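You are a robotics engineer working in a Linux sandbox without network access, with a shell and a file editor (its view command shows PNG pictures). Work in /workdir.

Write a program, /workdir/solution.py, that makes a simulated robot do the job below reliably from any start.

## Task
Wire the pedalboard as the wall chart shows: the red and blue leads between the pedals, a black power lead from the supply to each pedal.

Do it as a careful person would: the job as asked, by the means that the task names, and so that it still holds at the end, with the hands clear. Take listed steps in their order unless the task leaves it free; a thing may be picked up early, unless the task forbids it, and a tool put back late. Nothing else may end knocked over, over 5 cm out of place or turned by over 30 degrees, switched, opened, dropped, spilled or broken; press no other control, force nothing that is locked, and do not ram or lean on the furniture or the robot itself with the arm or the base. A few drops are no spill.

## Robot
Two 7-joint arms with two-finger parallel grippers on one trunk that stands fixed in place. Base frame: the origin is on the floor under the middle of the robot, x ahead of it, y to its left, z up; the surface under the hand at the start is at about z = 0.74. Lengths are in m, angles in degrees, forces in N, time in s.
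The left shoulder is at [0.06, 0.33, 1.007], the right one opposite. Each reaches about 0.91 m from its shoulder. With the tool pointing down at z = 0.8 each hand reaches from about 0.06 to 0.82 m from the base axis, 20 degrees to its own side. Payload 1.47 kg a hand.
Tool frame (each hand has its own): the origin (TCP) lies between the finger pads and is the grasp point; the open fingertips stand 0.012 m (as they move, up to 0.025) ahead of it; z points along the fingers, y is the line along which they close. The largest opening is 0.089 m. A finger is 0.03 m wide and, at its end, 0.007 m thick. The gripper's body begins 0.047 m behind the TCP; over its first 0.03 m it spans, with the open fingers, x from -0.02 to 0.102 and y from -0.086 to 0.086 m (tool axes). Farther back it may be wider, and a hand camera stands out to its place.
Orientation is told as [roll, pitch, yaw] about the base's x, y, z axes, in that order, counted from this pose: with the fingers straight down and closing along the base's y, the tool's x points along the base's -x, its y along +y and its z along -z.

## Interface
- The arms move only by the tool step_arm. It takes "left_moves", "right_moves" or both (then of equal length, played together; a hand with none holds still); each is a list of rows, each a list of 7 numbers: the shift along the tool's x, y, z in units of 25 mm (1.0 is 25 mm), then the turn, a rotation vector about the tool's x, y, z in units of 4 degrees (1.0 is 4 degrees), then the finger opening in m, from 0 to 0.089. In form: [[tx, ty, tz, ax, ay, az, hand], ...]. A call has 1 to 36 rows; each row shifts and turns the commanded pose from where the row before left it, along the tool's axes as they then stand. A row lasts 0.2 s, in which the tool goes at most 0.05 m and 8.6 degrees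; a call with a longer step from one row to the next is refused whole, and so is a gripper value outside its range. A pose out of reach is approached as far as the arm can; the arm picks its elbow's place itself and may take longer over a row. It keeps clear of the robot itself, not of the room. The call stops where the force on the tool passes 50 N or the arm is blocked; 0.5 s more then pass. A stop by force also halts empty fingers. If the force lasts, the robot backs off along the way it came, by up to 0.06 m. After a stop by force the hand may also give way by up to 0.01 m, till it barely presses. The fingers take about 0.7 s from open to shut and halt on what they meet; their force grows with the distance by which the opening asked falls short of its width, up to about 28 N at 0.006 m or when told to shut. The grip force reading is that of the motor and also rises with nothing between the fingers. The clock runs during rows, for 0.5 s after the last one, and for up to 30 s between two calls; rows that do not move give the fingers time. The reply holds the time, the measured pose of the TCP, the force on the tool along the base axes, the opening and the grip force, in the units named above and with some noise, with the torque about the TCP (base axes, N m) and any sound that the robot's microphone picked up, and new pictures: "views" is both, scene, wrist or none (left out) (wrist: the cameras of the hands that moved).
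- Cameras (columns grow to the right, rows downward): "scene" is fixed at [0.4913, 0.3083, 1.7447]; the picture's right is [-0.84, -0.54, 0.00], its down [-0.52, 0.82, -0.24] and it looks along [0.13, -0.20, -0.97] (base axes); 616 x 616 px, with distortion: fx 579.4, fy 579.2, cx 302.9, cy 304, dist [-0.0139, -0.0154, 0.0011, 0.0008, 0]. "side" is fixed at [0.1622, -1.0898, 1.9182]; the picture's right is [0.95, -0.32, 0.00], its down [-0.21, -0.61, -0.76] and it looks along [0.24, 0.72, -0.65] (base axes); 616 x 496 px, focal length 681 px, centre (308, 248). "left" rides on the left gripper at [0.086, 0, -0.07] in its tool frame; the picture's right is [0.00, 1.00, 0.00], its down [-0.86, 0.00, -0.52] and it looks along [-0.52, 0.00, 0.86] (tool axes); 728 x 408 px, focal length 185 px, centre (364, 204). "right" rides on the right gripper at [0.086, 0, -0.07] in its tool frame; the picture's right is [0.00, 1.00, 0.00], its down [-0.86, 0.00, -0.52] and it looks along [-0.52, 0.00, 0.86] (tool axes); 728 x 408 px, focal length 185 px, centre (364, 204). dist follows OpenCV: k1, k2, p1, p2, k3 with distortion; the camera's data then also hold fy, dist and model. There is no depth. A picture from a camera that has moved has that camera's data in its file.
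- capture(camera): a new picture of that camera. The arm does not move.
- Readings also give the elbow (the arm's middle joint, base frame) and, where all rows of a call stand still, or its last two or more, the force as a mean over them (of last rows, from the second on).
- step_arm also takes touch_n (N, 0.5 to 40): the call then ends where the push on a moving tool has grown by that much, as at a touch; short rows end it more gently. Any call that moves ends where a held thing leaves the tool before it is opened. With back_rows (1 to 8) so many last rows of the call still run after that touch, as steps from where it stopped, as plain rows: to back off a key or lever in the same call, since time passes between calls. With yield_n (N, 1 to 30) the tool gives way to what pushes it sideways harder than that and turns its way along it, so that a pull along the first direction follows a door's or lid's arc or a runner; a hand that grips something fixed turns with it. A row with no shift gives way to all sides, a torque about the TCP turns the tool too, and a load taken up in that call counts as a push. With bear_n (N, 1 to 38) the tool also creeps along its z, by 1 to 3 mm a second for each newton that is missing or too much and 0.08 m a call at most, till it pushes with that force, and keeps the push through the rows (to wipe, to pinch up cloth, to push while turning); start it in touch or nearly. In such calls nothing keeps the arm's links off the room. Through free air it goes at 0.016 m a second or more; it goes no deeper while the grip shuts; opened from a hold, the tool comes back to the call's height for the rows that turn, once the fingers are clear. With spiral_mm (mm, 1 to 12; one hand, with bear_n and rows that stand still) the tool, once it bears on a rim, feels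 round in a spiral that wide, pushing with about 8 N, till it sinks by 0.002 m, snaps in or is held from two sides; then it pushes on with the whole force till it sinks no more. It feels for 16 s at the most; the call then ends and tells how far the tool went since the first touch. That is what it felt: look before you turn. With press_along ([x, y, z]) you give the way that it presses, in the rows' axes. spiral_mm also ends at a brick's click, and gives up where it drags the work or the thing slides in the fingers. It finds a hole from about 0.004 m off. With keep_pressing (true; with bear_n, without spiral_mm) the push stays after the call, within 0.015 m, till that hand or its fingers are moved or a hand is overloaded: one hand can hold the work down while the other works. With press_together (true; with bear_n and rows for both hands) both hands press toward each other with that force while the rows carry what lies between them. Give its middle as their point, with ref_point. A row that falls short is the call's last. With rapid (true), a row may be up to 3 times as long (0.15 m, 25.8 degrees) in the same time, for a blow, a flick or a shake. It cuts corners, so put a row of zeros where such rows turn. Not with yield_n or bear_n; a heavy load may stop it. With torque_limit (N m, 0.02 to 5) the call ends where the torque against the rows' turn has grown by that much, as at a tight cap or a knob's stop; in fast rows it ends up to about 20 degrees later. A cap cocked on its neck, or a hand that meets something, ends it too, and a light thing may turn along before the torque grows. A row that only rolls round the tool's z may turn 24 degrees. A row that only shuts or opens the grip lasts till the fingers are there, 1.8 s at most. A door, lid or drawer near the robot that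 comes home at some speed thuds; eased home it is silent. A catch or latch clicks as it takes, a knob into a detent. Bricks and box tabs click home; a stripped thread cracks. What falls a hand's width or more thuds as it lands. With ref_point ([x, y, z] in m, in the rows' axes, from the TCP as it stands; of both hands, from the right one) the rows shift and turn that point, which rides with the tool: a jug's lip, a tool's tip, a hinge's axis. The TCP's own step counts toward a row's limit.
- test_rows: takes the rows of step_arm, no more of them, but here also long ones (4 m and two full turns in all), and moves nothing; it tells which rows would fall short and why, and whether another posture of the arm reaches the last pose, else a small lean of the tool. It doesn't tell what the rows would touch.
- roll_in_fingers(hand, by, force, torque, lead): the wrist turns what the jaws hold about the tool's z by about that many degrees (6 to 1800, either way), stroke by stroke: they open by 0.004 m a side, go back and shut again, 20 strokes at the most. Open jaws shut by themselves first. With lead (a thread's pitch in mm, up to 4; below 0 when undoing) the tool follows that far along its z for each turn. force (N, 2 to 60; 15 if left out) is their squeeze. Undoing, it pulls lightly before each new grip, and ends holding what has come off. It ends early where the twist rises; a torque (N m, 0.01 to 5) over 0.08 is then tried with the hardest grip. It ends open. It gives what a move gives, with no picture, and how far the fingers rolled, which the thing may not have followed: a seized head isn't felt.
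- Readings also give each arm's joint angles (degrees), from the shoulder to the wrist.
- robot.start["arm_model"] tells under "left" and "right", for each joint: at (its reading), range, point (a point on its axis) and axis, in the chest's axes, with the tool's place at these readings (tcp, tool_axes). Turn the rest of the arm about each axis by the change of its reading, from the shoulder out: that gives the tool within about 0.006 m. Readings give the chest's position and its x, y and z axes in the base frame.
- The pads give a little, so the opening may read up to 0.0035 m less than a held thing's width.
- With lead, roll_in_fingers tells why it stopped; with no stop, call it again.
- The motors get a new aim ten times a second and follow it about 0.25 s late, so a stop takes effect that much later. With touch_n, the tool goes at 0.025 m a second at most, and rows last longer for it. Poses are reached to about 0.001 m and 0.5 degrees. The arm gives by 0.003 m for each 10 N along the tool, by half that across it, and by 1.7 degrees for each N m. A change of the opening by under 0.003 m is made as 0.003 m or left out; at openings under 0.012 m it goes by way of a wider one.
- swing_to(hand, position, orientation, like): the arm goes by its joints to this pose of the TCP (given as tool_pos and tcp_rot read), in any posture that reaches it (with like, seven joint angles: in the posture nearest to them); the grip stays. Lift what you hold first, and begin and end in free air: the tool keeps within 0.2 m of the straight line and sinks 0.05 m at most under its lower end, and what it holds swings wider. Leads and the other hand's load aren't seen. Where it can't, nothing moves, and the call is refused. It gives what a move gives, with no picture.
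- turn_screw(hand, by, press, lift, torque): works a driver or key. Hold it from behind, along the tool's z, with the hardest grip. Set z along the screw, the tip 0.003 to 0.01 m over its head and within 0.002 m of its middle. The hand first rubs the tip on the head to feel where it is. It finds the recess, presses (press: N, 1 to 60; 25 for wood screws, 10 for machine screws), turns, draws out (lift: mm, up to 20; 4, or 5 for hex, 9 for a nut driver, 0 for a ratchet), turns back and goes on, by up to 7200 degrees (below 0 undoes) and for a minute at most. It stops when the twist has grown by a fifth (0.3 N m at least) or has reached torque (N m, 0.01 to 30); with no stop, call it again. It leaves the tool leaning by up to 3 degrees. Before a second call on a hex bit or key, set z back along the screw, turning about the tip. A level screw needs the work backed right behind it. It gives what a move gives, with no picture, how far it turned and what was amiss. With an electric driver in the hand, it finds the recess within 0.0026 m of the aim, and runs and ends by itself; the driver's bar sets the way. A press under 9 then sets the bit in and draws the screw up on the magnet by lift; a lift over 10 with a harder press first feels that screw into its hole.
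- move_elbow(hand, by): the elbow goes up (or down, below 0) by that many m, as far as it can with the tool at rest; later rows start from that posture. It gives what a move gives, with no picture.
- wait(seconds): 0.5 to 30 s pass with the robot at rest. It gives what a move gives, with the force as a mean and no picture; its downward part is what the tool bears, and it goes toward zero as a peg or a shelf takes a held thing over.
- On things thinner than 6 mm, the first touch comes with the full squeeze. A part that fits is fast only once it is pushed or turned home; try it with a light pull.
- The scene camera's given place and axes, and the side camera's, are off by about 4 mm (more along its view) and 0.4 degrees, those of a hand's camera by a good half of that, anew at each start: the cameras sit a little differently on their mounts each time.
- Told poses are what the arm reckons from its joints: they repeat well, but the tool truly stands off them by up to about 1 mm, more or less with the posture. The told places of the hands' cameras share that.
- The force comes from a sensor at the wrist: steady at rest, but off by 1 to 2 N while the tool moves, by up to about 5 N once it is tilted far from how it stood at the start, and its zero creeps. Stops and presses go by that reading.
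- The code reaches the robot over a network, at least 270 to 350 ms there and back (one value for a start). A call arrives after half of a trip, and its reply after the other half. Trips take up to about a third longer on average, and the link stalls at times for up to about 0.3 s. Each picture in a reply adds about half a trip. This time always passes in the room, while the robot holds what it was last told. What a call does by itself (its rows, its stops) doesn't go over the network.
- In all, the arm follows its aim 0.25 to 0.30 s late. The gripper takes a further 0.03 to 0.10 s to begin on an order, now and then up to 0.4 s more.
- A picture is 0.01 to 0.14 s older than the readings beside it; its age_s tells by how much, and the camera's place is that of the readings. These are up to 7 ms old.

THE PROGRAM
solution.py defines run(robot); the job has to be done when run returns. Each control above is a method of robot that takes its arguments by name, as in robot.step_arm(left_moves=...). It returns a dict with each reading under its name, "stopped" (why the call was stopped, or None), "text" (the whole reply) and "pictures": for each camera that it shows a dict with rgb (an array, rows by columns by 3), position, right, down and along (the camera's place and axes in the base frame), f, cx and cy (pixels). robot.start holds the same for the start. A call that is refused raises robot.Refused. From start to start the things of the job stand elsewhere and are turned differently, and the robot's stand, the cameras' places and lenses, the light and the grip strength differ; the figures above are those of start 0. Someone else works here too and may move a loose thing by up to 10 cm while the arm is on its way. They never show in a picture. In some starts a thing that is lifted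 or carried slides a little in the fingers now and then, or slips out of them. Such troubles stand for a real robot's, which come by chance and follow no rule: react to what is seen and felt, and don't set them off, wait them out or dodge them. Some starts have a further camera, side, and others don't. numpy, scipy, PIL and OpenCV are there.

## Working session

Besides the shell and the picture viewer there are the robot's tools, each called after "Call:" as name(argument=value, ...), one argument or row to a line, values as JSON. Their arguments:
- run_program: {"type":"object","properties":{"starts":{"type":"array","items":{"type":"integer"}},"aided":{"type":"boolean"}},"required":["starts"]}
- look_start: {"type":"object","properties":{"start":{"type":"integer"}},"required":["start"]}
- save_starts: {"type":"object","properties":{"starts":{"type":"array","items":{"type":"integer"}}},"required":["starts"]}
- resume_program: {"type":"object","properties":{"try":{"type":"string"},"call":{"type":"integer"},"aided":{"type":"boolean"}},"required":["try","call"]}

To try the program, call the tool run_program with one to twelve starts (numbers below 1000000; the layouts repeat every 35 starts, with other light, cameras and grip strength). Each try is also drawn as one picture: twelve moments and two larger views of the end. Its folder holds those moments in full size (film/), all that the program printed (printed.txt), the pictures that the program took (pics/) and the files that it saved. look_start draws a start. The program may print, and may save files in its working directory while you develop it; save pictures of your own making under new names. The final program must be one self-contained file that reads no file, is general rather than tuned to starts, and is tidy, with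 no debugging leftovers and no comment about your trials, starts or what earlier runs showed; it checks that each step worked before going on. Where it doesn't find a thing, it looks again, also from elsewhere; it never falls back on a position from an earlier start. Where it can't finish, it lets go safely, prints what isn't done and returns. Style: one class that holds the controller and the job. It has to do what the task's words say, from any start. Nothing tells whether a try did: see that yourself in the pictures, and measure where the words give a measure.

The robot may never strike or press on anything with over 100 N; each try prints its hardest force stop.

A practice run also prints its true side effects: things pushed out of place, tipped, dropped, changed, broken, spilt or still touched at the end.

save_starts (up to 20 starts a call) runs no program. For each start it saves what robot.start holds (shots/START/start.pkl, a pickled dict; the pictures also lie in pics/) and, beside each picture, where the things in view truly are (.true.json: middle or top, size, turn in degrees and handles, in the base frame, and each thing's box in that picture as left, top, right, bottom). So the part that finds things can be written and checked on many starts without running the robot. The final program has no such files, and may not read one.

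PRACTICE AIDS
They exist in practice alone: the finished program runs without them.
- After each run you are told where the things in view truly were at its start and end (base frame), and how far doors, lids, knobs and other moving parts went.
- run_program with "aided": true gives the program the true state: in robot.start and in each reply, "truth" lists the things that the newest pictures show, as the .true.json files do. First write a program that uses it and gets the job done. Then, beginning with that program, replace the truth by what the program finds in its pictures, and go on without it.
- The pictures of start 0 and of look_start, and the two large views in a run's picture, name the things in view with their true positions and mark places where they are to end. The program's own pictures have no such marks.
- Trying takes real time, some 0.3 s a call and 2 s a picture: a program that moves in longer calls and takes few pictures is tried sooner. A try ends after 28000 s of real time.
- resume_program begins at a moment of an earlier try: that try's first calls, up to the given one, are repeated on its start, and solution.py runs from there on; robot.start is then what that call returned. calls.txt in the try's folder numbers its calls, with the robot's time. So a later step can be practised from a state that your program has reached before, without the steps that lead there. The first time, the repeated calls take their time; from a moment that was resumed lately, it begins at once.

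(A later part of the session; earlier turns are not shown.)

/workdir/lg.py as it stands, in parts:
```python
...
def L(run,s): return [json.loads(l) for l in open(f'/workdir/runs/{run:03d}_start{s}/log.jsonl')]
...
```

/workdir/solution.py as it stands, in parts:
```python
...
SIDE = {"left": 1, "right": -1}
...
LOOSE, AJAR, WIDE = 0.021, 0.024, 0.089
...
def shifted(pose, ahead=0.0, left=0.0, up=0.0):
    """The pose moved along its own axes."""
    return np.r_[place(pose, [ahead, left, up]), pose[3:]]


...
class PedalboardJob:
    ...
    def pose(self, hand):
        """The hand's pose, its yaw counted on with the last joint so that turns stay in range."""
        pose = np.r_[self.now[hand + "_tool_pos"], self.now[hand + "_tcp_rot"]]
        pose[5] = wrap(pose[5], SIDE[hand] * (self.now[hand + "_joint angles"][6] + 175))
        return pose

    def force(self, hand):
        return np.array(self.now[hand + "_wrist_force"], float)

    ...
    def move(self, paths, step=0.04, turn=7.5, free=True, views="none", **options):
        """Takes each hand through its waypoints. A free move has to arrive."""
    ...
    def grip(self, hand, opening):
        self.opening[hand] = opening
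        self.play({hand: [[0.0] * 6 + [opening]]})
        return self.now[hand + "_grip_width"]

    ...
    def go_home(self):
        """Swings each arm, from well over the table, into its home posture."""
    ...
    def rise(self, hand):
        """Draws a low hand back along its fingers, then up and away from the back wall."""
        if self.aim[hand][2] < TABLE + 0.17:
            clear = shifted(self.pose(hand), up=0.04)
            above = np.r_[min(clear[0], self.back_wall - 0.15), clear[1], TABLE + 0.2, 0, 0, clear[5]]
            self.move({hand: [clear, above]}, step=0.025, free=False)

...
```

```bash
cd /workdir && sed -n 256,362p src/d_job.py
```

```text
            raise Setback(f"the {colour} plug lies too close to the board")
        return seen + [0, 0, 0, roll, 0, 0]

    def pick_up(self, plug, hold):
        """Grips the plug's body with the fingertips just off the table, or over a cable beside it."""
        hand, colour = hold.hand, hold.colour
        dip = (AJAR / 2 + 0.007) * abs(math.sin(math.radians(plug[3])))
        goal = shifted(self.hand_at(hold, plug), up=max(dip - 0.0007, 0))
        self.move({hand: [shifted(goal, up=0.05)]}, step=0.025)
        self.move({hand: [goal]}, step=0.003, free=False, touch_n=4)
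        self.note("landed", goal, self.pose(hand) - goal)
        if local(goal, self.pose(hand)[:3])[2] > 0.0035:
            self.crowded = True
            raise Setback(f"the fingers landed on something beside the {colour} plug")
        for second in (False, True):
            if second:
                self.grip(hand, AJAR)
                self.move({hand: [shifted(goal, up=0.003)]})
            width = self.grip(hand, 0.0)
            self.note("grasp", plug, width)
            if -0.0015 < width - 2 * PLUGS[colour]["radius"] < 0.001:
                ahead, _, up = local(plug, self.pose(hand)[:3])
                self.hold, self.misses = hold._replace(grip=np.r_[ahead, 0, up, hold.grip[3:]]), 0
                return
        self.crowded = width > 2 * PLUGS[colour]["radius"]
        if not self.crowded:
            self.mark_blank(plug)
        raise Setback(f"the grip on the {colour} plug is {1000 * width:.1f} mm wide")

    def carry(self, poses, **options):
        """Takes the held plug through these poses, and checks that it is still there."""
        hand, colour = self.hold.hand, self.hold.colour
        try:
            self.move({hand: [self.hand_at(self.hold, pose) for pose in poses]}, **options)
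        finally:
            if self.now[hand + "_grip_width"] < 2 * PLUGS[colour]["radius"] - 0.003:
                plug = self.held(self.pose(hand))
                self.whereabouts[self.socket] = np.r_[plug[:2], TABLE + PLUGS[colour]["radius"], 0, 0, plug[5]]
                self.way_back = []
                raise Setback(f"the {colour} plug slipped out of the fingers")

    def ease(self, poses):
        """Carries the held plug slowly, and gives up where it is held back, as by a snagged cable."""
        self.carry(poses, step=0.003, free=False, touch_n=3)
        self.note("eased", self.force(self.hold.hand), (self.now["stopped"] or "")[28:60])
        if self.now["stopped"]:
            self.crowded = True
            raise Setback(f"the {self.hold.colour} plug is held back")

    def let_go(self, hand):
        """Lays a plug that is still held down at the end of its way back, and lifts the open hand."""
        way, self.way_back = self.way_back[::-1], []
        try:
            if way[1:]:
                self.carry(way[:-1], step=0.02, free=False)
            if way:
                self.carry(way[-1:], step=0.003, free=False, touch_n=4)
                self.whereabouts[self.socket] = way[-1]
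        finally:
            if self.opening[hand] == 0:
                self.grip(hand, LOOSE)
            for low in sorted(SIDE, key=lambda other: other != hand):
                self.rise(low)

    def tug(self, socket, partner):
        """Draws the held power lead to the right till the left camera sees which plug follows, and
        that plug lies apart from others, within reach of the left hand and of the socket."""
        def watch():
            views = self.views_of({**self.now, **self.robot.capture(camera="left")})
            return self.colour_maps(views, (self.board[0] - 0.4, -0.2), (self.board[0] + 0.05, 0.56))

        self.move({"left": self.lookouts(0.19, -0.08)["left"]})
        anchor, plug, before = self.before_board(0.02, socket.y, 0), self.way_back[-1], watch()
        stride, excess = 0.05, math.inf
        for _ in range(7):
            plug = plug - [0, stride, 0, 0, 0, 0]
            if plug[1] < -0.46 or not self.in_range(socket.hand, self.hand_at(self.hold, plug)):
                break
            self.ease([plug])
            seen, followers, self.strangers, stride = self.find_plugs(watch(), "black", 90), [], [], 0.04
            for other, score in seen:
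                near = other[:3] + 0.002 * grid((-1, 0, 1), (-1, 0, 1), [0])
                earlier = self.plug_scores(before, "black", near, other[5]).max()
                span = math.dist(other[:2], plug[:2])
                self.note("watch", other, score, earlier, math.dist(other[:2], plug[:2]))
                if earlier > score - 0.15:
                    self.strangers.append(other)
                elif score - max(earlier, 0) > 0.3 and -0.07 < span - SPAN < 0.05:
                    followers.append((abs(span - SPAN) - 0.05 * score, other))
            excess = math.inf
            if followers:
                follower = self.whereabouts[partner] = min(followers, key=lambda option: option[0])[1]
                excess = max(math.dist(follower[:2], anchor[:2]) - 0.455, follower[1] - 0.36)
                self.note("follower", follower, excess)
                gaps = [math.dist(other[:2], follower[:2]) for other, score in seen if score > 0.45]
                taut = abs(math.dist(follower[:2], plug[:2]) - SPAN) < 0.025
                if excess > 0:
                    stride = excess + 0.012
                elif taut and not any(0 < gap < 0.036 for gap in gaps):
                    break
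        if excess > 0:
            self.blanks.append(self.way_back[0])
            raise Setback("no plug was seen to follow the black lead")

    def pull_clear(self, plug, socket):
        """Parts a crowded plug from its neighbours: takes its cable close by, where there is room
        for the fingers, and draws it out. A power plug that crowds a patch plug goes in its stead."""
```

```bash
cd /workdir && tail -n +200 runs/042_start556/notes.txt | grep -v watch | cut -c1-330 | head -120; cat top.py
```

```text
248 t=583 SETBACK the plug did not find tuner 9V
251 t=591 fit [(82, 0.31, 2.0, -0.0), (82, 0.31, 2.0, -0.0)]
252 t=594 sockets [674.4 136.1 740.0 0.0 0.0 6.4] 4/0.60 4/0.75 4/0.94 4/0.96 3/0.65 0/-0.08
252 t=594 socket tuner 9V
252 t=594 merits (478 374) 2.50 (571 298) 1.95 (568 313) 1.68 (482 -115) 1.27 (506 53) 0.96 (526 124) 0.95 (512 22) 0.88 (511 -24) 0.55 (512 -2) 0.30 (706 -119) -0.44 (380 394) -0.78 (355 -120) -1.93 (314 179) -1.94 (307 160) -2.13 (358 -91) -3.29
252 t=594 plan [450.4 222.0 746.0 0.0 0.0 84.0] left [  0.   0. 180.] True
256 t=605 SETBACK the black plug is no longer there
259 t=612 fit [(115, 0.46, -0.0, -0.0), (117, 0.47, -0.0, -0.0)]
260 t=614 sockets [674.2 136.0 740.0 0.0 0.0 6.4] 4/0.87 3/0.80 3/0.93 4/0.95 3/0.71 -1/-0.04
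260 t=614 socket tuner 9V
260 t=614 merits (479 377) 2.50 (571 299) 1.66 (481 -117) 1.20 (506 50) 0.96 (511 20) 0.80 (511 -24) 0.52 (314 49) 0.50 (512 0) 0.38 (371 -438) 0.36 (487 -90) -0.13 (380 392) -0.77 (355 -115) -1.98 (313 157) -2.25
260 t=614 plan [479.7 377.5 746.0 0.0 0.0 72.0] left [  0.   0. 180.] True
263 t=624 fits [479.7 377.5 746.0 0.0 0.0 72.0] [477.6 377.1 746.0 0.0 0.0 72.0] 0.73083675
265 t=630 landed [475.7 371.4 766.5 0.0 0.0 252.0] [0.9 -0.5 1.0 0.1 0.0 0.1]
266 t=631 grasp [477.6 377.1 746.0 0.0 0.0 72.0] 0.0116
268 t=635 fit [(61, 0.8, -2.0, 1.0), (61, 0.8, -2.0, 1.0)]
268 t=635 refit [672.2 136.9 740.0 0.0 0.0 6.2] [-1.4 1.3 0.0 0.0 0.0 -0.2]
270 t=640 at [0.6 0.4 0.1] [ 0.8 -0.2 -0.5]  : the force on the tool changed 
271 t=652 at [3.2 0.8 0.9] [-2.3 -0.3 -0.2]  : it sank and bears again, or is
271 t=652 at [3.2 0.8 0.9] [-2.3 -0.3 -0.2]  : it sank and bears again, or is
276 t=662 holding [-3.1 -1.9 18.8]
276 t=662 at [ 2.3  0.7 -0.5] [ 0.6 -0.6 -1. ]  
278 t=664 at [ 8.   0.9 -0.6] [-15.2  -2.5   3.8] snap 
285 t=680 fit [(96, 0.37, 3.0, -1.0), (95, 0.37, 3.0, -1.0)]
286 t=684 sockets [675.3 136.2 740.0 0.0 0.0 6.3] 5/0.92 4/0.79 4/0.94 4/0.95 3/0.57 -1/0.22
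286 t=684 socket supply 2
286 t=684 merits (480 -115) 4.40 (356 -119) 3.98 (509 -28) 3.58 (512 1) 2.95 (371 -437) 2.68 (522 104) 2.45 (512 23) 2.00 (381 392) 1.96 (507 56) 1.95 (314 131) 1.94 (572 298) 1.90 (351 -93) 1.89 (348 478) 1.72 (468 257) 1.42 (279 113) 1.01 (465 228) 0.52
286 t=684 plan [480.8 -116.0 746.0 0.0 0.0 252.0] right [  0.   0. 180.] True
289 t=692 fits [480.8 -116.0 746.0 0.0 0.0 252.0] [480.8 -114.5 746.0 0.0 0.0 252.0] 0.738964
291 t=698 landed [482.7 -108.8 766.5 0.0 0.0 -288.0] [-0.0 -0.4 1.0 0.2 0.0 0.1]
292 t=699 grasp [480.8 -114.5 746.0 0.0 0.0 252.0] 0.0119
296 t=709 eased [-0.2  0.5 -0.7] 
298 t=713 eased [ 0.4  2.6 -0.5] 
300 t=716 eased [ 0.5  3.6 -0.5] ): the force on the tool changed
304 t=724 SETBACK the black plug is held back
307 t=733 fit [(129, 0.48, -1.0, 0.0), (131, 0.49, -1.0, 0.0)]
308 t=736 sockets [674.4 136.3 740.0 0.0 0.0 6.4] 4/0.60 4/0.74 4/0.91 4/0.91 3/0.70 -0/0.52 3/-0.24
308 t=736 socket supply 2
308 t=736 merits (481 -122) 5.23 (355 -117) 3.97 (526 -36) 3.29 (562 301) 2.16 (490 235) 2.00 (380 394) 1.97 (515 257) 1.88 (313 143) 1.78 (485 155) 1.77 (481 145) 1.72 (475 207) 1.64 (563 311) 1.62 (473 181) 1.51 (340 473) 1.33 (314 175) 0.64 (314 188) 0.37
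308 t=736 pull [481.4 -122.0 746.0 0.0 0.0 234.0] [504.3 -89.2 746.0 0.0 0.0 -123.0] right 27
311 t=744 pulling [-0.0 -0.0 -0.6 0.0 -0.1 0.1]
312 t=746 pulling 0.0023
314 t=752 pulled [-0.0 -0.2 11.4 0.1 0.0 0.1] 0.0023
318 t=759 fit [(122, 0.49, -0.0, 0.0), (128, 0.52, 0.0, 0.0)]
319 t=762 sockets [674.4 136.6 740.0 0.0 0.0 6.4] 5/0.92 4/0.80 4/0.91 4/0.91 2/0.77 2/-0.00 11/-0.21
319 t=762 socket supply 2
319 t=762 merits (518 -78) 5.64 (355 -120) 3.97 (371 -438) 2.96 (560 -46) 2.36 (479 176) 2.25 (565 302) 2.22 (311 53) 2.07 (476 221) 2.05 (380 392) 1.97 (350 -94) 1.88 (281 107) 1.77 (493 248) 1.69 (386 478) 1.55 (307 113) 1.05 (376 367) 0.91 (313 160) 0.57
319 t=762 plan [518.9 -78.5 746.0 0.0 0.0 222.0] right [0. 0. 0.] False
322 t=772 fits [518.9 -78.5 746.0 0.0 0.0 222.0] [519.4 -77.0 746.0 0.0 0.0 216.0] 0.80205196
324 t=777 landed [524.2 -73.5 766.5 0.0 0.0 -144.0] [-0.4 0.1 0.6 -0.1 -0.1 0.0]
325 t=779 grasp [519.4 -77.0 746.0 0.0 0.0 216.0] 0.0116
327 t=790 eased [ 0.5  0.5 -0.7] 
334 t=806 fit [(122, 0.46, 0.0, -1.0), (121, 0.46, 0.0, -1.0)]
335 t=808 sockets [674.7 136.1 740.0 0.0 0.0 6.4] 4/0.93 4/0.71 3/0.92 4/0.93 2/0.60 -1/0.17 5/-0.27
335 t=808 socket supply 2
335 t=808 merits (474 -85) 5.39 (355 -117) 3.98 (370 -437) 2.71 (559 98) 2.45 (514 145) 2.34 (480 218) 2.27 (565 298) 2.08 (381 394) 1.96 (514 259) 1.91 (357 -87) 1.91 (493 247) 1.85 (315 128) 1.83 (345 475) 1.79 (541 -30) 1.64 (367 479) 1.44 (319 155) -0.01
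335 t=808 plan [474.2 -86.0 746.0 0.0 0.0 222.0] right [0. 0. 0.] False
338 t=817 fits [474.2 -86.0 746.0 0.0 0.0 222.0] [474.2 -86.0 746.0 0.0 0.0 222.0] 0.82362956
340 t=823 landed [478.6 -82.0 766.5 0.0 0.0 -138.0] [-0.1 0.4 0.9 -0.2 -0.1 -0.1]
341 t=824 grasp [474.2 -86.0 746.0 0.0 0.0 222.0] 0.0116
343 t=836 eased [ 0.3  0.4 -0.5] 
350 t=852 fit [(125, 0.47, -1.0, 0.0), (128, 0.48, -0.0, 0.0)]
351 t=854 sockets [674.2 136.4 740.0 0.0 0.0 6.5] 3/0.58 4/0.75 3/0.89 4/0.87 3/0.67 0/0.45 3/-0.27
351 t=854 socket supply 2
351 t=854 merits (407 -99) 5.21 (355 -120) 3.99 (518 -17) 3.19 (527 98) 2.35 (518 266) 2.04 (566 298) 2.00 (380 394) 1.97 (481 163) 1.90 (517 254) 1.77 (352 -91) 1.73 (557 304) 1.71 (499 202) 1.66 (311 155) 1.51 (361 481) 1.41 (283 133) 1.39 (314 178) 0.43
351 t=854 plan [407.7 -99.5 746.0 0.0 0.0 210.0] right [0. 0. 0.] False
354 t=864 fits [407.7 -99.5 746.0 0.0 0.0 210.0] [409.6 -97.7 746.0 0.0 0.0 216.0] 0.7002635
356 t=869 landed [414.4 -94.2 766.5 0.0 0.0 -144.0] [-0.3 -0.0 0.9 0.1 0.1 0.0]
357 t=871 grasp [409.6 -97.7 746.0 0.0 0.0 216.0] 0.0116
359 t=881 eased [ 0.2  0.6 -0.6] 
366 t=896 fit [(129, 0.52, 0.0, -0.0), (130, 0.52, -0.0, 0.0)]
367 t=899 sockets [674.6 136.4 740.0 0.0 0.0 6.4] 4/0.91 3/0.79 4/0.89 4/0.93 3/0.70 -1/0.17 3/-0.37
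367 t=899 socket supply 2
367 t=899 merits (469 -119) 5.24 (355 -120) 3.97 (372 -437) 2.97 (529 99) 2.67 (541 92) 2.42 (564 301) 2.18 (489 231) 2.11 (381 392) 1.97 (351 -94) 1.89 (519 266) 1.68 (348 476) 1.57 (312 58) 1.44 (487 218) 1.30 (312 158) 0.76 (376 367) 0.54 (406 -432) 0.25
367 t=899 plan [469.6 -119.0 746.0 0.0 0.0 240.0] right [0. 0. 0.] False
370 t=909 fits [469.6 -119.0 746.0 0.0 0.0 240.0] [470.2 -118.2 746.0 0.0 0.0 234.0] 0.7468931
372 t=915 landed [473.7 -113.3 766.5 0.0 0.0 -126.0] [-0.5 0.1 -0.7 0.2 -0.1 0.0]
373 t=916 grasp [470.2 -118.2 746.0 0.0 0.0 234.0] 0.0116
375 t=927 eased [ 0.3  0.6 -0.7] 
382 t=946 fit [(120, 0.45, 0.0, -0.0), (114, 0.43, 0.0, -0.0)]
383 t=948 sockets [674.8 136.1 740.0 0.0 0.0 6.4] 5/0.79 4/0.74 4/0.93 4/0.95 2/0.69 -1/0.24 3/-0.29
383 t=948 socket supply 2
383 t=948 merits (430 -132) 5.19 (355 -115) 4.03 (510 -6) 3.18 (370 -437) 2.58 (565 298) 2.15 (511 23) 2.10 (514 260) 2.01 (381 394) 1.96 (357 -87) 1.93 (348 478) 1.75 (538 272) 1.68 (379 481) 1.45 (493 231) 1.45 (511 143) 1.28 (481 228) 1.26 (315 151) 0.72
383 t=948 plan [430.8 -132.5 746.0 0.0 0.0 240.0] right [0. 0. 0.] False
386 t=957 fits [430.8 -132.5 746.0 0.0 0.0 240.0] [431.7 -132.4 746.0 0.0 0.0 246.0] 0.7608323
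388 t=963 landed [434.1 -126.9 766.5 0.0 0.0 -114.0] [0.6 -0.4 0.9 0.1 -0.1 -0.2]
389 t=964 grasp [431.7 -132.4 746.0 0.0 0.0 246.0] 0.0119
391 t=975 eased [ 0.1  0.8 -0.7] 
398 t=991 fit [(126, 0.48, -0.0, 0.0), (122, 0.46, -0.0, 0.0)]
399 t=993 sockets [674.5 136.4 740.0 0.0 0.0 6.5] 4/0.62 4/0.76 4/0.92 3/0.93 3/0.69 3/0.52 3/-0.22
399 t=993 socket supply 2
399 t=993 merits (475 -151) 5.21 (355 -115) 3.97 (516 -5) 3.32 (505 28) 3.27 (478 154) 2.12 (487 230) 2.05 (567 310) 2.01 (381 394) 1.97 (357 -87) 1.86 (567 296) 1.83 (502 53) 1.77 (517 260) 1.76 (312 155) 1.44 (340 475) 1.44 (474 172) 1.38 (313 178) 0.50
399 t=993 plan [475.5 -152.0 746.0 0.0 0.0 264.0] right [  0.   0. 180.] True
402 t=1002 fits [475.5 -152.0 746.0 0.0 0.0 264.0] [475.6 -149.5 746.0 0.0 0.0 264.0] 0.7310877
404 t=1007 landed [476.2 -143.5 766.5 0.0 0.0 -276.0] [-0.1 0.2 1.0 0.1 0.0 -0.2]
405 t=1009 grasp [475.6 -149.5 746.0 0.0 0.0 264.0] 0.0116
409 t=1018 eased [ 0.2  1.2 -0.5] 
410 t=1018 follower [558.0 299.5 746.0 0.0 0.0 60.0] -0.0605
411 t=1022 fit [(44, 0.58, -1.0, -1.0), (45, 0.59, -1.0, -1.0)]
411 t=1022 refit [673.1 135.7 740.0 0.0 0.0 6.4] [-1.5 -0.7 0.0 0.0 0.0 -0.1]
412 t=1023 DROP supply 2 [601.1 -54.5 809.1 -0.1 -0.2 6.3]
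417 t=1031 SETBACK the black plug slipped out of the fingers
420 t=1037 fit [(138, 0.57, 2.0, 1.0), (135, 0.56, 2.0, 1.0)]
421 t=1040 sockets [674.9 136.4 740.0 0.0 0.0 6.4] 5/0.89 4/0.76 4/0.92 4/0.93 4/0.72 -0/0.02 12/-0.32
421 t=1040 socket supply 2
421 t=1040 merits (583 -84) 4.67 (622 -123) 4.59 (559 -66) 4.27 (355 -115) 3.97 (534 -31) 3.70 (525 -14) 3.52 (505 25) 3.10 (489 102) 2.95 (372 -438) 2.94 (498 49) 2.86 (487 127) 2.48 (562 301) 2.44 (315 55) 2.30 (379 392) 1.97 (510 259) 1.85 (381 364) 1.74
421 t=1040 plan [583.9 -84.5 746.0 0.0 0.0 330.0] right [  0.   0. 180.] True
425 t=1052 SETBACK the black plug is no longer there
428 t=1058 fit [(119, 0.44, -1.0, 0.0), (119, 0.44, -1.0, 0.0)]
429 t=1061 sockets [674.2 136.6 740.0 0.0 0.0 6.6] 4/0.79 3/0.70 3/0.90 3/0.85 3/0.67 -2/0.10 8/-0.22
429 t=1061 socket supply 2
429 t=1061 merits (623 -122) 4.61 (355 -119) 3.97 (553 -59) 3.93 (572 -81) 3.68 (523 -12) 3.45 (506 23) 3.19 (491 92) 2.83 (490 121) 2.72 (371 -437) 2.65 (496 61) 2.50 (563 298) 2.27 (380 394) 1.97 (521 271) 1.88 (508 254) 1.77 (346 476) 1.71 (314 151) 0.81
429 t=1061 SETBACK the black plug cannot be gripped where it lies
432 t=1069 fit [(118, 0.45, 0.0, -0.0), (115, 0.44, 0.0, -0.0)]
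433 t=1072 sockets [674.5 136.2 740.0 0.0 0.0 6.5] 4/0.63 3/0.76 3/0.92 3/0.94 1/0.50 4/0.29 7/-0.17
433 t=1072 socket supply 2
433 t=1072 merits (561 -69) 4.67 (624 -122) 4.61 (355 -122) 3.97 (523 -12) 3.45 (507 22) 3.14 (490 101) 3.03 (496 59) 2.68 (498 90) 2.64 (559 304) 2.48 (489 125) 2.19 (381 394) 1.97 (477 161) 1.86 (517 257) 1.85 (564 295) 1.83 (312 148) 1.13 (313 175) 0.67
433 t=1072 pull [561.0 -69.5 746.0 0.0 0.0 300.0] [541.0 -34.9 746.0 0.0 0.0 -60.0] right 27
436 t=1082 pulling [0.4 -0.1 -0.6 0.1 0.0 0.2]
437 t=1084 pulling 0.0029
"""top.py RUN START n n ... : top-down colour views (all views of the survey ending at n) and black maps"""
from sv import *
def topview(j,V,x0,x1,y0,y1,res=0.0012,h=0.746):
    xs=np.arange(x1,x0,-res); ys=np.arange(y1,y0,-res)
    pts=np.stack(np.meshgrid(xs,ys,[h],indexing='ij'),-1)[:,:,0]
    best=np.zeros(pts.shape[:2]); out=np.zeros(pts.shape[:2]+(3,),np.float32)
    for v in V:
        px=j.project(v,pts); w=(warp(v['free'],px)>0.99)*unit(v['eye']-pts)[...,2]
        m=w>best; out[m]=warp(v['rgb'],px)[m]; best=np.maximum(best,w)
    return np.ascontiguousarray(gam(out.clip(0,255)))
if __name__=='__main__':
    run,s=int(sys.argv[1]),int(sys.argv[2]); ims=[]
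    for a in sys.argv[3:]:
        n=int(a); j,P=state(run,s,n+1)
        if 'right' in P[n][1]['pics'] and 'left' in P[n][1]['pics']: V=views(j,run,s,P,n-1)+views(j,run,s,P,n); j.fit_board(V[:2])
        else: V=views(j,run,s,P,n)
        ims.append(label(topview(j,V,j.board[0]-0.42,j.board[0]+0.03,-0.42,0.5,0.0015),a))
    save('a',montage(ims,2))
```

```bash
cd /workdir && python top.py 42 556 233 252 260 286 && echo ok
```

```text
ok
```

View /workdir/view/a.png

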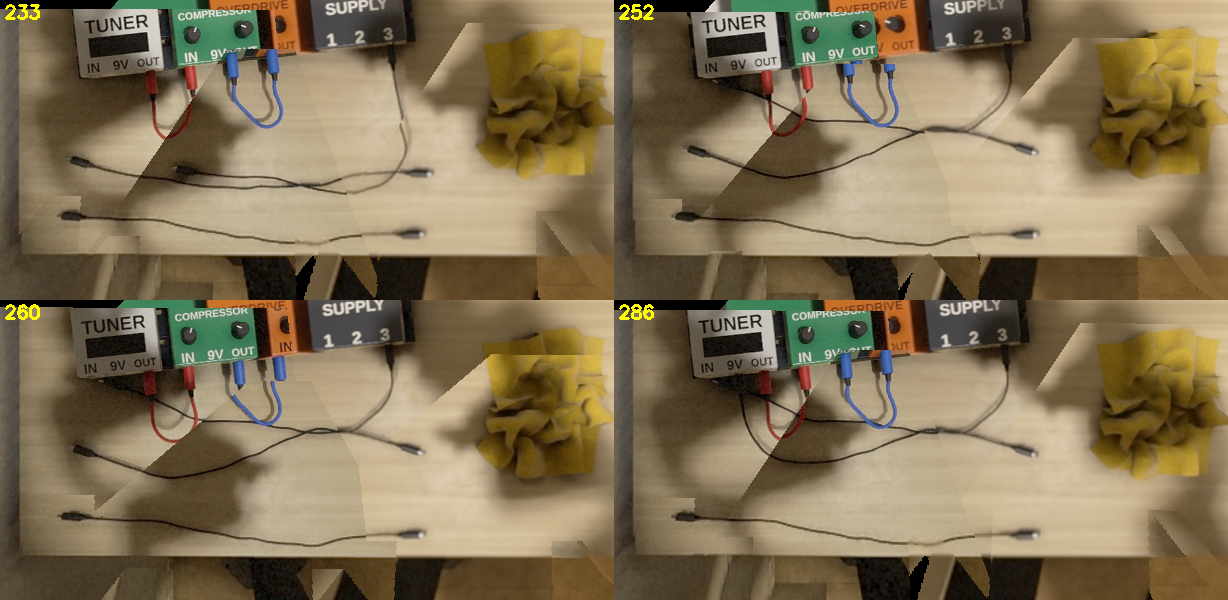

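```bash
cd /workdir && sed -n 238,254p runs/042_start556/calls.txt | cut -c1-260; cat src/slip.py; cat src/dev1.py; cat src/c_move.py; cat lg.py | head -40
```

```text
238 554.7 s step_arm
239 556.0 s step_arm
240 557.5 s step_arm
241 560.6 s step_arm
242 563.0 s step_arm
243 564.8 s step_arm
244 572.5 s step_arm
245 577.0 s step_arm
246 579.6 s step_arm
247 580.8 s step_arm
248 583.4 s step_arm
249 586.1 s swing_to
250 588.2 s swing_to
251 590.7 s step_arm
252 593.6 s step_arm
253 596.9 s step_arm
254 599.4 s step_arm


class Slippy(PedalboardJob):
    def carry(self, poses, **options):
        hand = self.hold.hand
        if self.slips < 3 and self.way_back and options.get("free", True) and self.dice.random() < 0.11:
            self.slips += 1
            goal = self.hand_at(self.hold, poses[-1]); share = self.dice.uniform(0.3, 1.0)
            self.move({hand: [self.aim[hand] + share * (goal - self.aim[hand])]}, step=0.025)
            self.note("DROP", self.socket.name, self.held(self.pose(hand)))
            self.grip(hand, 0.03); self.grip(hand, 0.0)
            return super().carry([self.held(self.aim[hand])])
        return super().carry(poses, **options)


def run(robot):
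    job = Slippy(Logged(robot))
    job.slips, job.dice = 0, np.random.default_rng(int(robot.start["pictures"]["scene"]["rgb"].sum()) % 100000)
    job.work()
    print("time", job.now["time_s"])
    def note(self, *what):
        def short(v):
            if isinstance(v, np.ndarray) and len(v) == 6:
                return "[" + " ".join("%.1f" % x for x in v * [1e3, 1e3, 1e3, 1, 1, 1]) + "]"
            return "%.4f" % v if isinstance(v, float) else str(v)
        with open("notes.txt", "a") as f:
            f.write("%d t=%.0f " % (self.robot.count, self.now["time_s"]) + " ".join(map(short, what)) + "\n")


class Logged:
    def __init__(self, robot):
        self.inner, self.start, self.Refused, self.count = robot, robot.start, robot.Refused, 0
        self.write("start", {}, robot.start)

    def write(self, name, args, reply):
        import json
        entry = {k: v for k, v in reply.items() if k != "pictures"}
        entry.update(call=name, n=self.count, args=args, pics=list(reply.get("pictures", {})))
        with open("log.jsonl", "a") as f:
            f.write(json.dumps(entry, default=lambda v: np.asarray(v).tolist()) + "\n")

    def __getattr__(self, name):
        def call(**args):
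            reply = getattr(self.inner, name)(**args)
            self.count += 1
            self.write(name, args, reply)
            return reply
        return call


def run(robot):
    job = PedalboardJob(Logged(robot))
    job.work()
    print("time", job.now["time_s"])
    # ------------------------------------------------------------------ moving

    def pose(self, hand):
        """The hand's pose, its yaw counted on with the last joint so that turns stay in range."""
        pose = np.r_[self.now[hand + "_tool_pos"], self.now[hand + "_tcp_rot"]]
        pose[5] = wrap(pose[5], SIDE[hand] * (self.now[hand + "_joint angles"][6] + 175))
        return pose

    def force(self, hand):
        return np.array(self.now[hand + "_wrist_force"], float)

    def rows(self, hand, waypoints, step, turn):
        rows, here = [], self.aim[hand]
        for goal in waypoints:
            way = goal - here
            count = math.ceil(max(np.linalg.norm(way[:3]) / step, np.linalg.norm(way[3:]) / turn, 1))
            for there in np.linspace(here, goal, count + 1)[1:]:
                axes = axes_of(here) @ TOOL
                spin = Rotation.from_matrix(axes.T @ axes_of(there) @ TOOL).as_rotvec()
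                row = [*((there - here)[:3] @ axes / 0.025), *(np.degrees(spin) / 4), self.opening[hand]]
                rows.append([float(value) for value in row])
                here = there
        return rows

    def play(self, moves, **options):
        """Runs the rows of each hand, and listens for a plug that snaps into its socket."""
        self.now = self.robot.step_arm(**{hand + "_moves": rows for hand, rows in moves.items()}, **options)
        if self.socket and "snap" in (self.now.get("heard") or ""):
            self.seated.add(self.socket)
        if self.now["stopped"]:
            self.aim = {hand: self.pose(hand) for hand in SIDE}

    def move(self, paths, step=0.04, turn=7.5, free=True, views="none", **options):
        """Takes each hand through its waypoints. A free move has to arrive."""
        moves = {hand: self.rows(hand, path, step, turn) for hand, path in paths.items()}
        count = max(map(len, moves.values()))
        for hand, rows in moves.items():
            rows += [[0.0] * 6 + [self.opening[hand]]] * (count - len(rows))
        for first in range(0, count, 36):
            self.play({hand: rows[first:first + 36] for hand, rows in moves.items()},
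                      views=views if first + 36 >= count else "none", **options)
            if self.now["stopped"]:
                break
        late = []
        for hand, path in paths.items():
            short = path[-1] - self.pose(hand)
            far = np.linalg.norm(short[:3]) > 0.008 or np.linalg.norm(short[3:]) > 4
            if self.now["stopped"] or (free and far):
                self.aim[hand] = self.pose(hand)
                late.append(hand)
            else:
                self.aim[hand] = path[-1] - (0.3 * short if free else 0)
        if free and late:
            raise Setback(f"the {' and '.join(late)} hand did not arrive ({self.now['stopped']})")

    def grip(self, hand, opening):
        self.opening[hand] = opening
        self.play({hand: [[0.0] * 6 + [opening]]})
        return self.now[hand + "_grip_width"]

    def look(self, paths):
        self.move(paths, views="wrist")
        return self.views_of(self.now)

    def before_board(self, distance, y, height, pitch=0.0, yaw=0.0):
        """A pose that far in front of the sockets, at that y on the board and height over the table."""
        return np.r_[place(self.board, [FACE - distance, y, height]), 0, pitch, yaw]

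    def go_home(self):
        """Swings each arm, from well over the table, into its home posture."""
        for hand, (pose, angles) in HOME.items():
            if abs(np.subtract(self.now[hand + "_joint angles"], angles)).max() > 4:
                self.rise(hand)
                self.now = self.robot.swing_to(hand=hand, position=pose[:3].tolist(),
                                               orientation=pose[3:].tolist(), like=angles)
                self.aim[hand] = self.pose(hand) if self.now["stopped"] else pose
                if self.now["stopped"]:
                    raise Setback(f"the {hand} arm was stopped ({self.now['stopped']})")
        return True

    def rise(self, hand):
        """Draws a low hand back along its fingers, then up and away from the back wall."""
        if self.aim[hand][2] < TABLE + 0.17:
            clear = shifted(self.pose(hand), up=0.04)
            above = np.r_[min(clear[0], self.back_wall - 0.15), clear[1], TABLE + 0.2, 0, 0, clear[5]]
            self.move({hand: [clear, above]}, step=0.025, free=False)
import json,sys,glob,numpy as np
from kin import Kin
def L(run,s): return [json.loads(l) for l in open(f'/workdir/runs/{run:03d}_start{s}/log.jsonl')]
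def show(run,s,a,b,hand='left'):
    G=L(run,s); K=Kin(G[0],'left')
    N={}
    for l in open(f'/workdir/runs/{run:03d}_start{s}/notes.txt'): N.setdefault(int(l.split()[0]),[]).append(l.split(None,2)[2].strip())
    for e in G:
        if a<=e['n']<=b:
            h=hand
            q=np.array(e['left_joint angles']); p=K.fk(q)[2]
            ar=e['args']; nr=len(ar.get('left_moves',ar.get('right_moves',[])))
            print(e['n'],'%.0f'%e['time_s'],e['call'][:5],nr,''.join(k[0].upper() for k in ar if 'moves' in k),np.round(np.array(e[h+'_tool_pos'])*1e3).astype(int).tolist(),np.round(e[h+'_tcp_rot']).astype(int).tolist(),'F',np.round(e[h+'_wrist_force']).astype(int).tolist(),
              *(('J7 %d e %d c %d'%(q[6],e['left_elbow'][1]*1e3,(0.83*e['left_elbow'][1]+0.17*p[5,1])*1e3),) if h=='left' else ()),(e['stopped'] or '')[15:75],'SNAP' if 'snap' in e['text'] else '')
            for n in N.get(e['n'],[]): print('      ',n[:200])
if __name__=='__main__': show(int(sys.argv[1]),int(sys.argv[2]),int(sys.argv[3]),int(sys.argv[4]),*sys.argv[5:])
```

```bash
cd /workdir && python - <<'E'
from lg import *
G=L(42,556)
for e in G:
    if 239<=e['n']<=249:
        print(e['n'],e['time_s'],len(e['args'].get('left_moves',[])),{k:v for k,v in e['args'].items() if 'moves' not in k},np.round(np.array(e['left_tool_pos'])*1e3),e['left_tcp_rot'],e['left_wrist_force'],e['left_grip_width'],e['left_grip_force'],e['stopped'],e.get('heard'))
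E
cat src/a_head.py src/a_init.py
```

```text
239 556.0 1 {} [450. 215. 767.] [-0.1, 0.0, -95.9] [0.1, -0.4, 0.6] 0.0119 27.6 None None
240 557.5 3 {'views': 'none'} [448. 195. 838.] [-0.1, 0.0, -95.9] [0.1, -0.5, 0.3] 0.0119 27.7 None None
241 560.6 11 {'views': 'wrist'} [551. 301. 852.] [0.1, 0.0, -173.5] [0.0, -0.8, 0.1] 0.0119 28.4 None None
242 563.0 5 {'views': 'none'} [557. 303. 803.] [0.1, 0.1, -173.9] [-0.1, -0.5, 0.1] 0.0119 27.7 None None
243 564.8 7 {'views': 'none', 'touch_n': 5} [564. 305. 803.] [0.0, 0.1, -173.8] [1.3, 0.6, -0.7] 0.0119 28.0 stopped in row 5 (left hand): the force on the tool changed by as much as was asked; the commanded pose now lies on the row's line, as far along as the tool got None
244 572.5 3 {'bear_n': 6, 'spiral_mm': 6, 'press_along': [1, 0, 0]} [565. 305. 803.] [-0.5, 0.0, -173.8] [-1.1, 0.0, 0.4] 0.0119 28.0 stopped in row 3 (left hand): it sank and bears again, or is held from two sides; the commanded pose is now the measured one None
245 577.0 18 {'views': 'none'} [450. 215. 787.] [-0.1, 0.0, -95.9] [-0.1, -0.1, 0.3] 0.0119 28.0 None None
246 579.6 7 {'views': 'none', 'touch_n': 4} [450. 215. 769.] [-0.1, 0.0, -95.9] [-0.2, -0.6, 1.0] 0.0119 28.0 stopped in row 7 (left hand): the force on the tool changed by as much as was asked; the commanded pose now lies on the row's line, as far along as the tool got None
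247 580.8 1 {} [450. 215. 769.] [0.0, 0.0, -95.9] [0.4, -0.4, 0.7] 0.0203 0.1 None None
248 583.4 8 {'views': 'none'} [450. 216. 940.] [0.0, 0.0, -95.9] [0.1, -0.4, 0.2] 0.0203 0.1 None None
249 586.1 0 {'hand': 'left', 'position': [0.58, 0.31, 0.98], 'orientation': [0.0, 0.0, 180.0], 'like': [69, 45, -91, 100, 46, 83, -29]} [580. 310. 980.] [0.2, -0.1, 180.0] [0.0, -0.4, 0.2] 0.0203 0.0 None None
"""Wires the pedalboard: two patch leads between the pedals, then a power lead to each pedal.

Before each plug the hand cameras survey the board and the table. One hand picks the plug up and
feels it into its socket while the other holds the board. A plug counts as home once it has
snapped in and for as long as the surveys still show it there.
"""
import collections
import itertools
import math

import cv2
import numpy as np
from scipy.ndimage import map_coordinates
from scipy.spatial.transform import Rotation

# A pose is [x, y, z, roll, pitch, yaw] in m and degrees. A hand's own axes are x ahead (away
# from its camera), y left, z up; a plug's x points to its tip; the board's x points from the
# sockets to its back, with the origin on the table under its middle.
TABLE = 0.74
TOOL = np.diag([-1.0, 1.0, -1.0])
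SIDE = {"left": 1, "right": -1}
SHOULDER = np.array([0.06, 0.33])
REACH = 0.7
LEFT_WALL = 0.485
BEHIND_BOARD = 0.09                              # free room from the board's middle to the back wall
BEFORE_BOARD = 0.26                              # and up to where a lead is safe from the table's edge
FINGERTIP = 0.025
FINGER_FLANK = ((0.0, 0.007), (0.012, 0.01), (0.025, 0.013), (0.046, 0.018), (0.054, 0.025),
                (0.061, 0.032), (0.075, 0.04))   # height over the tip, thickness there
CAMERA_HOUSING = (0.102, 0.04, 0.072)            # ahead, to each side, over the fingertips
LOOSE, AJAR, WIDE = 0.021, 0.024, 0.089

# Where each hand waits, with joint angles that keep the elbow in from the wall on the left.
HOME = {"left": (np.array([0.58, 0.31, 0.98, 0, 0, 180]), [69, 45, -91, 100, 46, 83, -29]),
        "right": (np.array([0.58, -0.38, 0.98, 0, 0, -180]), [-25, 10, 21, 103, -4, 67, -2])}

# The board: each unit's box, and a mix of red, green and blue in which the unit stands out.
FACE, TOP = -0.060, 0.062
UNITS = {
    "tuner": (np.array([[FACE, 0.1280, 0.0242], [0.054, 0.2285, 0.062]]), (-0.3, 0.0, 1.0)),
    "compressor": (np.array([[FACE, 0.010, 0.0242], [0.054, 0.110, 0.062]]), (-1.0, 1.0, 0.0)),
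    "overdrive": (np.array([[FACE, -0.1082, 0.0242], [0.054, -0.008, 0.062]]), (1.0, -1.3, 0.0)),
    "supply": (np.array([[FACE, -0.236, 0.0242], [0.019, -0.1285, 0.062]]), (-1.0, 0.0, 0.3)),
}
BOARD_SOLIDS = np.array([
    [[-0.061, -0.250, 0.0], [0.063, 0.247, 0.025]],    # base
    [[FACE, -0.237, 0.02], [0.055, 0.229, 0.063]],     # units
    [[-0.040, -0.108, 0.06], [0.050, 0.229, 0.078]],   # knobs and switches
])
BOARD_SHADOW = np.array([[-0.078, -0.25, 0.0], [0.063, 0.247, 0.007]])
SOCKET_HEIGHT = 0.042

# The wall chart, one lead a line in working order. A socket has its y on the board, the colour
# of its lead and the hand that plugs it.
Socket = collections.namedtuple("Socket", "name y colour hand")
WIRING = (
    (Socket("tuner OUT", 0.1453, "red", "left"), Socket("compressor IN", 0.0931, "red", "left")),
    (Socket("compressor OUT", 0.0269, "blue", "left"), Socket("overdrive IN", -0.025, "blue", "left")),
    (Socket("supply 3", -0.2164, "black", "right"), Socket("tuner 9V", 0.1785, "black", "left")),
    (Socket("supply 2", -0.182, "black", "right"), Socket("compressor 9V", 0.06, "black", "left")),
    (Socket("supply 1", -0.1477, "black", "right"), Socket("overdrive 9V", -0.058, "black", "left")),
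)

# Plugs: the body's radius and half length; the pin's length and the last stretch of it that a
# socket's catch resists; the share of an error in height that is put down to a tilt in the hand;
# the share of SAG that a push makes up for; the pull beyond which the plug is left standing part
# way in; for each push in turn, the share of the catch that it goes for and how much higher it aims.
PATCH = dict(radius=0.007, half=0.015, pin=0.030, catch=0.012, tilt=0.75, sag=1.0, pull=6,
             pushes=((1.0, 0.0), (0.5, 0.0), (0.5, 0.0)))
POWER = dict(radius=0.006, half=0.013, pin=0.009, catch=0.0045, tilt=0.4, sag=0.5, pull=25,
             pushes=((1.0, 0.0), (0.5, 0.0018), (0.5, -0.0018)))
PLUGS = {"red": PATCH, "blue": PATCH, "black": POWER}
CABLE, SPAN = 0.48, 0.5                          # a power lead: its cable, and from plug to plug
SEATED_GAP = 0.0065
STIFFNESS = 2500.0
SAG = np.array([0, 0, -0.0024, 0, 1.0, 0])
CELL = 0.0015
TRIES = 15

# How a hand holds a plug: grip is the hand's pose in the plug's axes.
Hold = collections.namedtuple("Hold", "hand colour grip")


def axes_of(pose):
    return Rotation.from_euler("xyz", pose[3:], degrees=True).as_matrix()


def place(pose, points):
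    """Points given in a pose's own axes, in the base frame."""
    return np.asarray(points) @ axes_of(pose).T + pose[:3]


def local(pose, points):
    """Points of the base frame, in a pose's own axes."""
    return (np.asarray(points) - pose[:3]) @ axes_of(pose)


def compose(pose, inner):
    """A pose given in another pose's own axes, in the base frame."""
    turn = Rotation.from_matrix(axes_of(pose) @ axes_of(inner))
    return np.r_[place(pose, inner[:3]), turn.as_euler("xyz", degrees=True)]


def inverse(pose):
    turn = Rotation.from_matrix(axes_of(pose).T)
    return np.r_[local(pose, np.zeros(3)), turn.as_euler("xyz", degrees=True)]


def wrap(angle, middle=0.0):
    return (angle - middle + 180.0) % 360.0 - 180.0 + middle


def unit(vectors):
    return vectors / np.maximum(np.linalg.norm(vectors, axis=-1, keepdims=True), 1e-12)


def grid(*values):
    return np.array(list(itertools.product(*values)), float)


def sample(image, pixels):
    return map_coordinates(image, [pixels[..., 1], pixels[..., 0]], order=1)


def warp(image, pixels):
    pixels = pixels.astype(np.float32)
    return cv2.remap(image, pixels[..., 0], pixels[..., 1], cv2.INTER_LINEAR)


def ramp(values, low, high):
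    return np.clip((values - low) / (high - low), 0.0, 1.0)


def shifted(pose, ahead=0.0, left=0.0, up=0.0):
    """The pose moved along its own axes."""
    return np.r_[place(pose, [ahead, left, up]), pose[3:]]


class Setback(Exception):
    """A step did not work; the job goes on from a new look at the table."""
class PedalboardJob:
    def __init__(self, robot):
        self.robot = robot
        self.now = robot.start
        self.aim = {hand: self.pose(hand) for hand in SIDE}
        self.opening = dict.fromkeys(SIDE, WIDE)
        self.mounts = {hand: np.zeros(6) for hand in SIDE}
        self.board = self.search_board(self.views_of(robot.start))
        self.back_wall = self.board[0] + BEHIND_BOARD
        self.table = None        # colour maps of the table from the last survey
        self.socket = None       # the socket in work
        self.seated = set()
        self.caught = set()      # sockets that held on to their plug without a snap
        self.tries = collections.Counter()
        self.looks = itertools.count()
        self.whereabouts = {}    # where the plug that is meant for a socket was last known to lie
        self.strangers = []      # black plugs that did not follow when the lead in work was tugged
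        self.blanks = []         # places where a close look found no plug
        self.misses = 0          # how many of those there have been since a hand last had hold of a lead
        self.crowded = False     # whether the fingers found no room round the last plug
        self.hold = None
        self.way_back = []       # the poses that the held plug has been carried through
```

```bash
cd /workdir && cat src/exp5.py src/res.py mkres.py mk.py fin.py; python - <<'E'
from lg import *
G=L(42,556)
for e in G:
    if 248<=e['n']<=252: print(e['n'],e.get('heard'),e['left_wrist_force'],e['left_grip_width'])
E
ls runs/042_start556/pics | grep -E '^(24[0-9]|25[0-3])_' | grep png
```

```text
def run(robot):
    j = PedalboardJob.__new__(PedalboardJob)
    j.robot, j.now, j.socket = robot, robot.start, None
    j.aim = {h: j.pose(h) for h in SIDE}; j.opening = dict.fromkeys(SIDE, 0.0)
    j.board = np.array([0.7661, 0.1811, 0.74, 0, 0, 5.4]); j.note = lambda *a: print(*a)
    s = WIRING[2][0]; j.hold = j.hold_for("right", "black", lean=3.1)
    straight = j.held(j.pose("right")); d = 0.0045
    print(straight)
    straight = straight + [0, 0, d, 0, math.degrees(d / 0.021), 0]
    j.carry([straight], free=False)
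    depth = j.progress(s)[0]
    j.push(s, straight, depth - 0.003)
    j.push(s, straight - 0.5 * SAG, max(depth + 0.0045, 0.009) + 0.006)
    j.push(s, straight, j.progress(s)[0]); j.progress(s)


def run(robot):
    job = PedalboardJob(Logged(robot))
    job.go_home(); job.calibrate()
    for socket in [s for lead in WIRING for s in lead][:6]:
        job.seated.add(socket); job.tries[socket] = 1
        job.whereabouts[socket] = job.at_socket(socket, -0.025, PLUGS[socket.colour]["radius"])
    job.repeat(job.advance, 60); job.go_home()
    print(sorted(s.name for s in job.seated))
"""mkres.py N [steps]: dev build that resumes with the first N sockets seated"""
import sys,subprocess
n=int(sys.argv[1]); steps=int(sys.argv[2]) if len(sys.argv)>2 else 60
open('src/res.py','w').write(f'''

def run(robot):
    job = PedalboardJob(Logged(robot))
    job.go_home(); job.calibrate()
    for socket in [s for lead in WIRING for s in lead][:{n}]:
        job.seated.add(socket); job.tries[socket] = 1
        job.whereabouts[socket] = job.at_socket(socket, -0.025, PLUGS[socket.colour]["radius"])
    job.repeat(job.advance, {steps}); job.go_home()
    print(sorted(s.name for s in job.seated))
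''')
subprocess.run('python mk.py solution.py dev1 res',shell=True)
import sys
parts=['a_head','a_init','b_see','c_move','d_job']+sys.argv[2:]
out=''
for p in parts:
    s=open(f'/workdir/src/{p}.py').read().strip('\n')+'\n'
    out+=('' if not out else '\n' if s.startswith(' ') else '\n\n')+s
open(sys.argv[1],'w').write(out)
"""fin.py OUT: the final build, without the development notes"""
import subprocess,sys,ast
subprocess.run('python mk.py /tmp/full.py z_run',shell=True,check=True)
L=[l for l in open('/tmp/full.py') if not l.strip().startswith('self.note(')]
s=''.join(L); ast.parse(s); assert 'note' not in s
open(sys.argv[1],'w').write(s); print(len(L),'lines; longest',max(map(len,L))-1)
248 None [0.1, -0.4, 0.2] 0.0203
249 None [0.0, -0.4, 0.2] 0.0203
250 None [0.2, -0.5, 0.3] 0.0203
251 None [0.1, -0.6, 0.2] 0.0884
252 None [-0.1, -0.4, 0.2] 0.0884
243_left.png
243_right.png
244_left.png
244_right.png
246_right.png
247_right.png
```

```bash
cd /workdir && cat > src/exp6.py <<'E'


def run(robot):
    j = PedalboardJob.__new__(PedalboardJob)
    j.robot, j.now, j.socket = robot, robot.start, None
    j.aim = {h: j.pose(h) for h in SIDE}; j.opening = {"left": 0.0, "right": j.now["right_grip_width"]}
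    j.back_wall = 0.76
    def shot():
        print(j.pose("left"), j.now["left_grip_width"], j.force("left"))
        robot.capture(camera="left")
    shot()
    j.grip("left", LOOSE); shot()
    j.move({"left": [shifted(j.pose("left"), up=0.04)]}, step=0.025, free=False); shot()
    j.rise("left"); shot()
    j.go_home(); shot()
    j.grip("left", WIDE); shot()
E
python mk.py solution.py exp6
```

```text
(no output)
```

Call:
resume_program(
  try="042_start556",
  call=246,
)

```text
start 556: the program ran to its end; ended at 593 s after 12 calls; force stops 0; side effects: none; picture: runs/043_start556/film.png
truly, at the start (base frame, m): red patch lead middle [0.544, 0.313, 0.744]; red patch plug middle [0.548, 0.421, 0.747], turned -5.0 degrees; red patch plug middle [0.539, 0.205, 0.747], turned -8.0 degrees; blue patch lead middle [0.549, -0.039, 0.744]; blue patch plug middle [0.548, 0.069, 0.747], turned -2.0 degrees; blue patch plug middle [0.55, -0.147, 0.747], turned -5.0 degrees; power lead middle [0.452, 0.054, 0.742]; power plug middle [0.472, 0.309, 0.746], turned -3.0 degrees; power plug middle [0.427, -0.201, 0.746], turned 176.0 degrees; power lead middle [0.451, 0.13, 0.743]; power plug middle [0.463, 0.385, 0.746], turned -2.0 degrees; power plug middle [0.442, -0.125, 0.746], turned 176.0 degrees; power lead middle [0.365, 0.14, 0.742]; power plug middle [0.377, 0.396, 0.746], turned -3.0 degrees; power plug middle [0.351, -0.115, 0.746], turned 177.0 degrees; pedalboard middle [0.668, 0.136, 0.778], turned -83.0 degrees
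truly, at the end (base frame, m): red patch lead middle [0.527, 0.241, 0.78]; red patch plug middle [0.59, 0.275, 0.782], turned 96.0 degrees; red patch plug middle [0.596, 0.223, 0.782], turned 97.0 degrees; blue patch lead middle [0.54, 0.119, 0.777]; blue patch plug middle [0.603, 0.157, 0.782], turned -83.0 degrees; blue patch plug middle [0.609, 0.105, 0.782], turned -84.0 degrees; power lead middle [0.531, 0.091, 0.75]; power plug middle [0.577, 0.33, 0.746], turned 167.0 degrees; power plug middle [0.622, -0.085, 0.782], turned 98.0 degrees; power lead middle [0.472, 0.133, 0.744]; power plug middle [0.477, 0.377, 0.746], turned 161.0 degrees; power plug middle [0.48, -0.112, 0.746], turned -19.0 degrees; power lead middle [0.354, 0.14, 0.742]; power plug middle [0.378, 0.395, 0.746], turned -5.0 degrees; power plug middle [0.352, -0.114, 0.746], turned -179.0 degrees; polishing cloth middle [0.547, -0.315, 0.751], its own corners [[0.495, -0.212, 0.741], [0.442, -0.389, 0.741], [0.647, -0.408, 0.741], [0.639, -0.22, 0.741]], 46% lying open
[ 4.505e-01  2.156e-01  7.688e-01 -1.000e-01  0.000e+00  2.641e+02] 0.0119 [-0.2 -0.6  1. ]
[ 4.505e-01  2.156e-01  7.689e-01 -1.000e-01  0.000e+00  2.641e+02] 0.0203 [ 0.5 -0.4  0.6]
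[4.497e-01 2.155e-01 8.088e-01 0.000e+00 0.000e+00 2.641e+02] 0.0203 [ 0.1 -0.5  0.3]
[4.493e-01 2.160e-01 9.400e-01 0.000e+00 0.000e+00 2.641e+02] 0.0203 [ 0.  -0.4  0.2]
[5.801e-01 3.099e-01 9.797e-01 1.000e-01 0.000e+00 1.799e+02] 0.0203 [ 0.1 -0.5  0.3]
[5.801e-01 3.099e-01 9.797e-01 1.000e-01 0.000e+00 1.799e+02] 0.0884 [-0.1 -0.5  0.3]
```

```bash
cd /workdir && ls runs/043_start556/pics | tail -20; python - <<'E'
import glob,cv2,numpy as np
F=sorted(glob.glob('runs/043_start556/pics/*left.png'))[-6:]
ims=[cv2.resize(cv2.imread(f)[120:408,164:564],None,fx=1.1,fy=1.1) for f in F]
cv2.imwrite('view/a.png',np.vstack([np.hstack(ims[:3]),np.hstack(ims[3:])]))
E
```

```text
293_left.json
293_left.png
295_left.json
295_left.png
297_left.json
297_left.png
299_left.json
299_left.png
302_left.json
302_left.png
304_left.json
304_left.png
```

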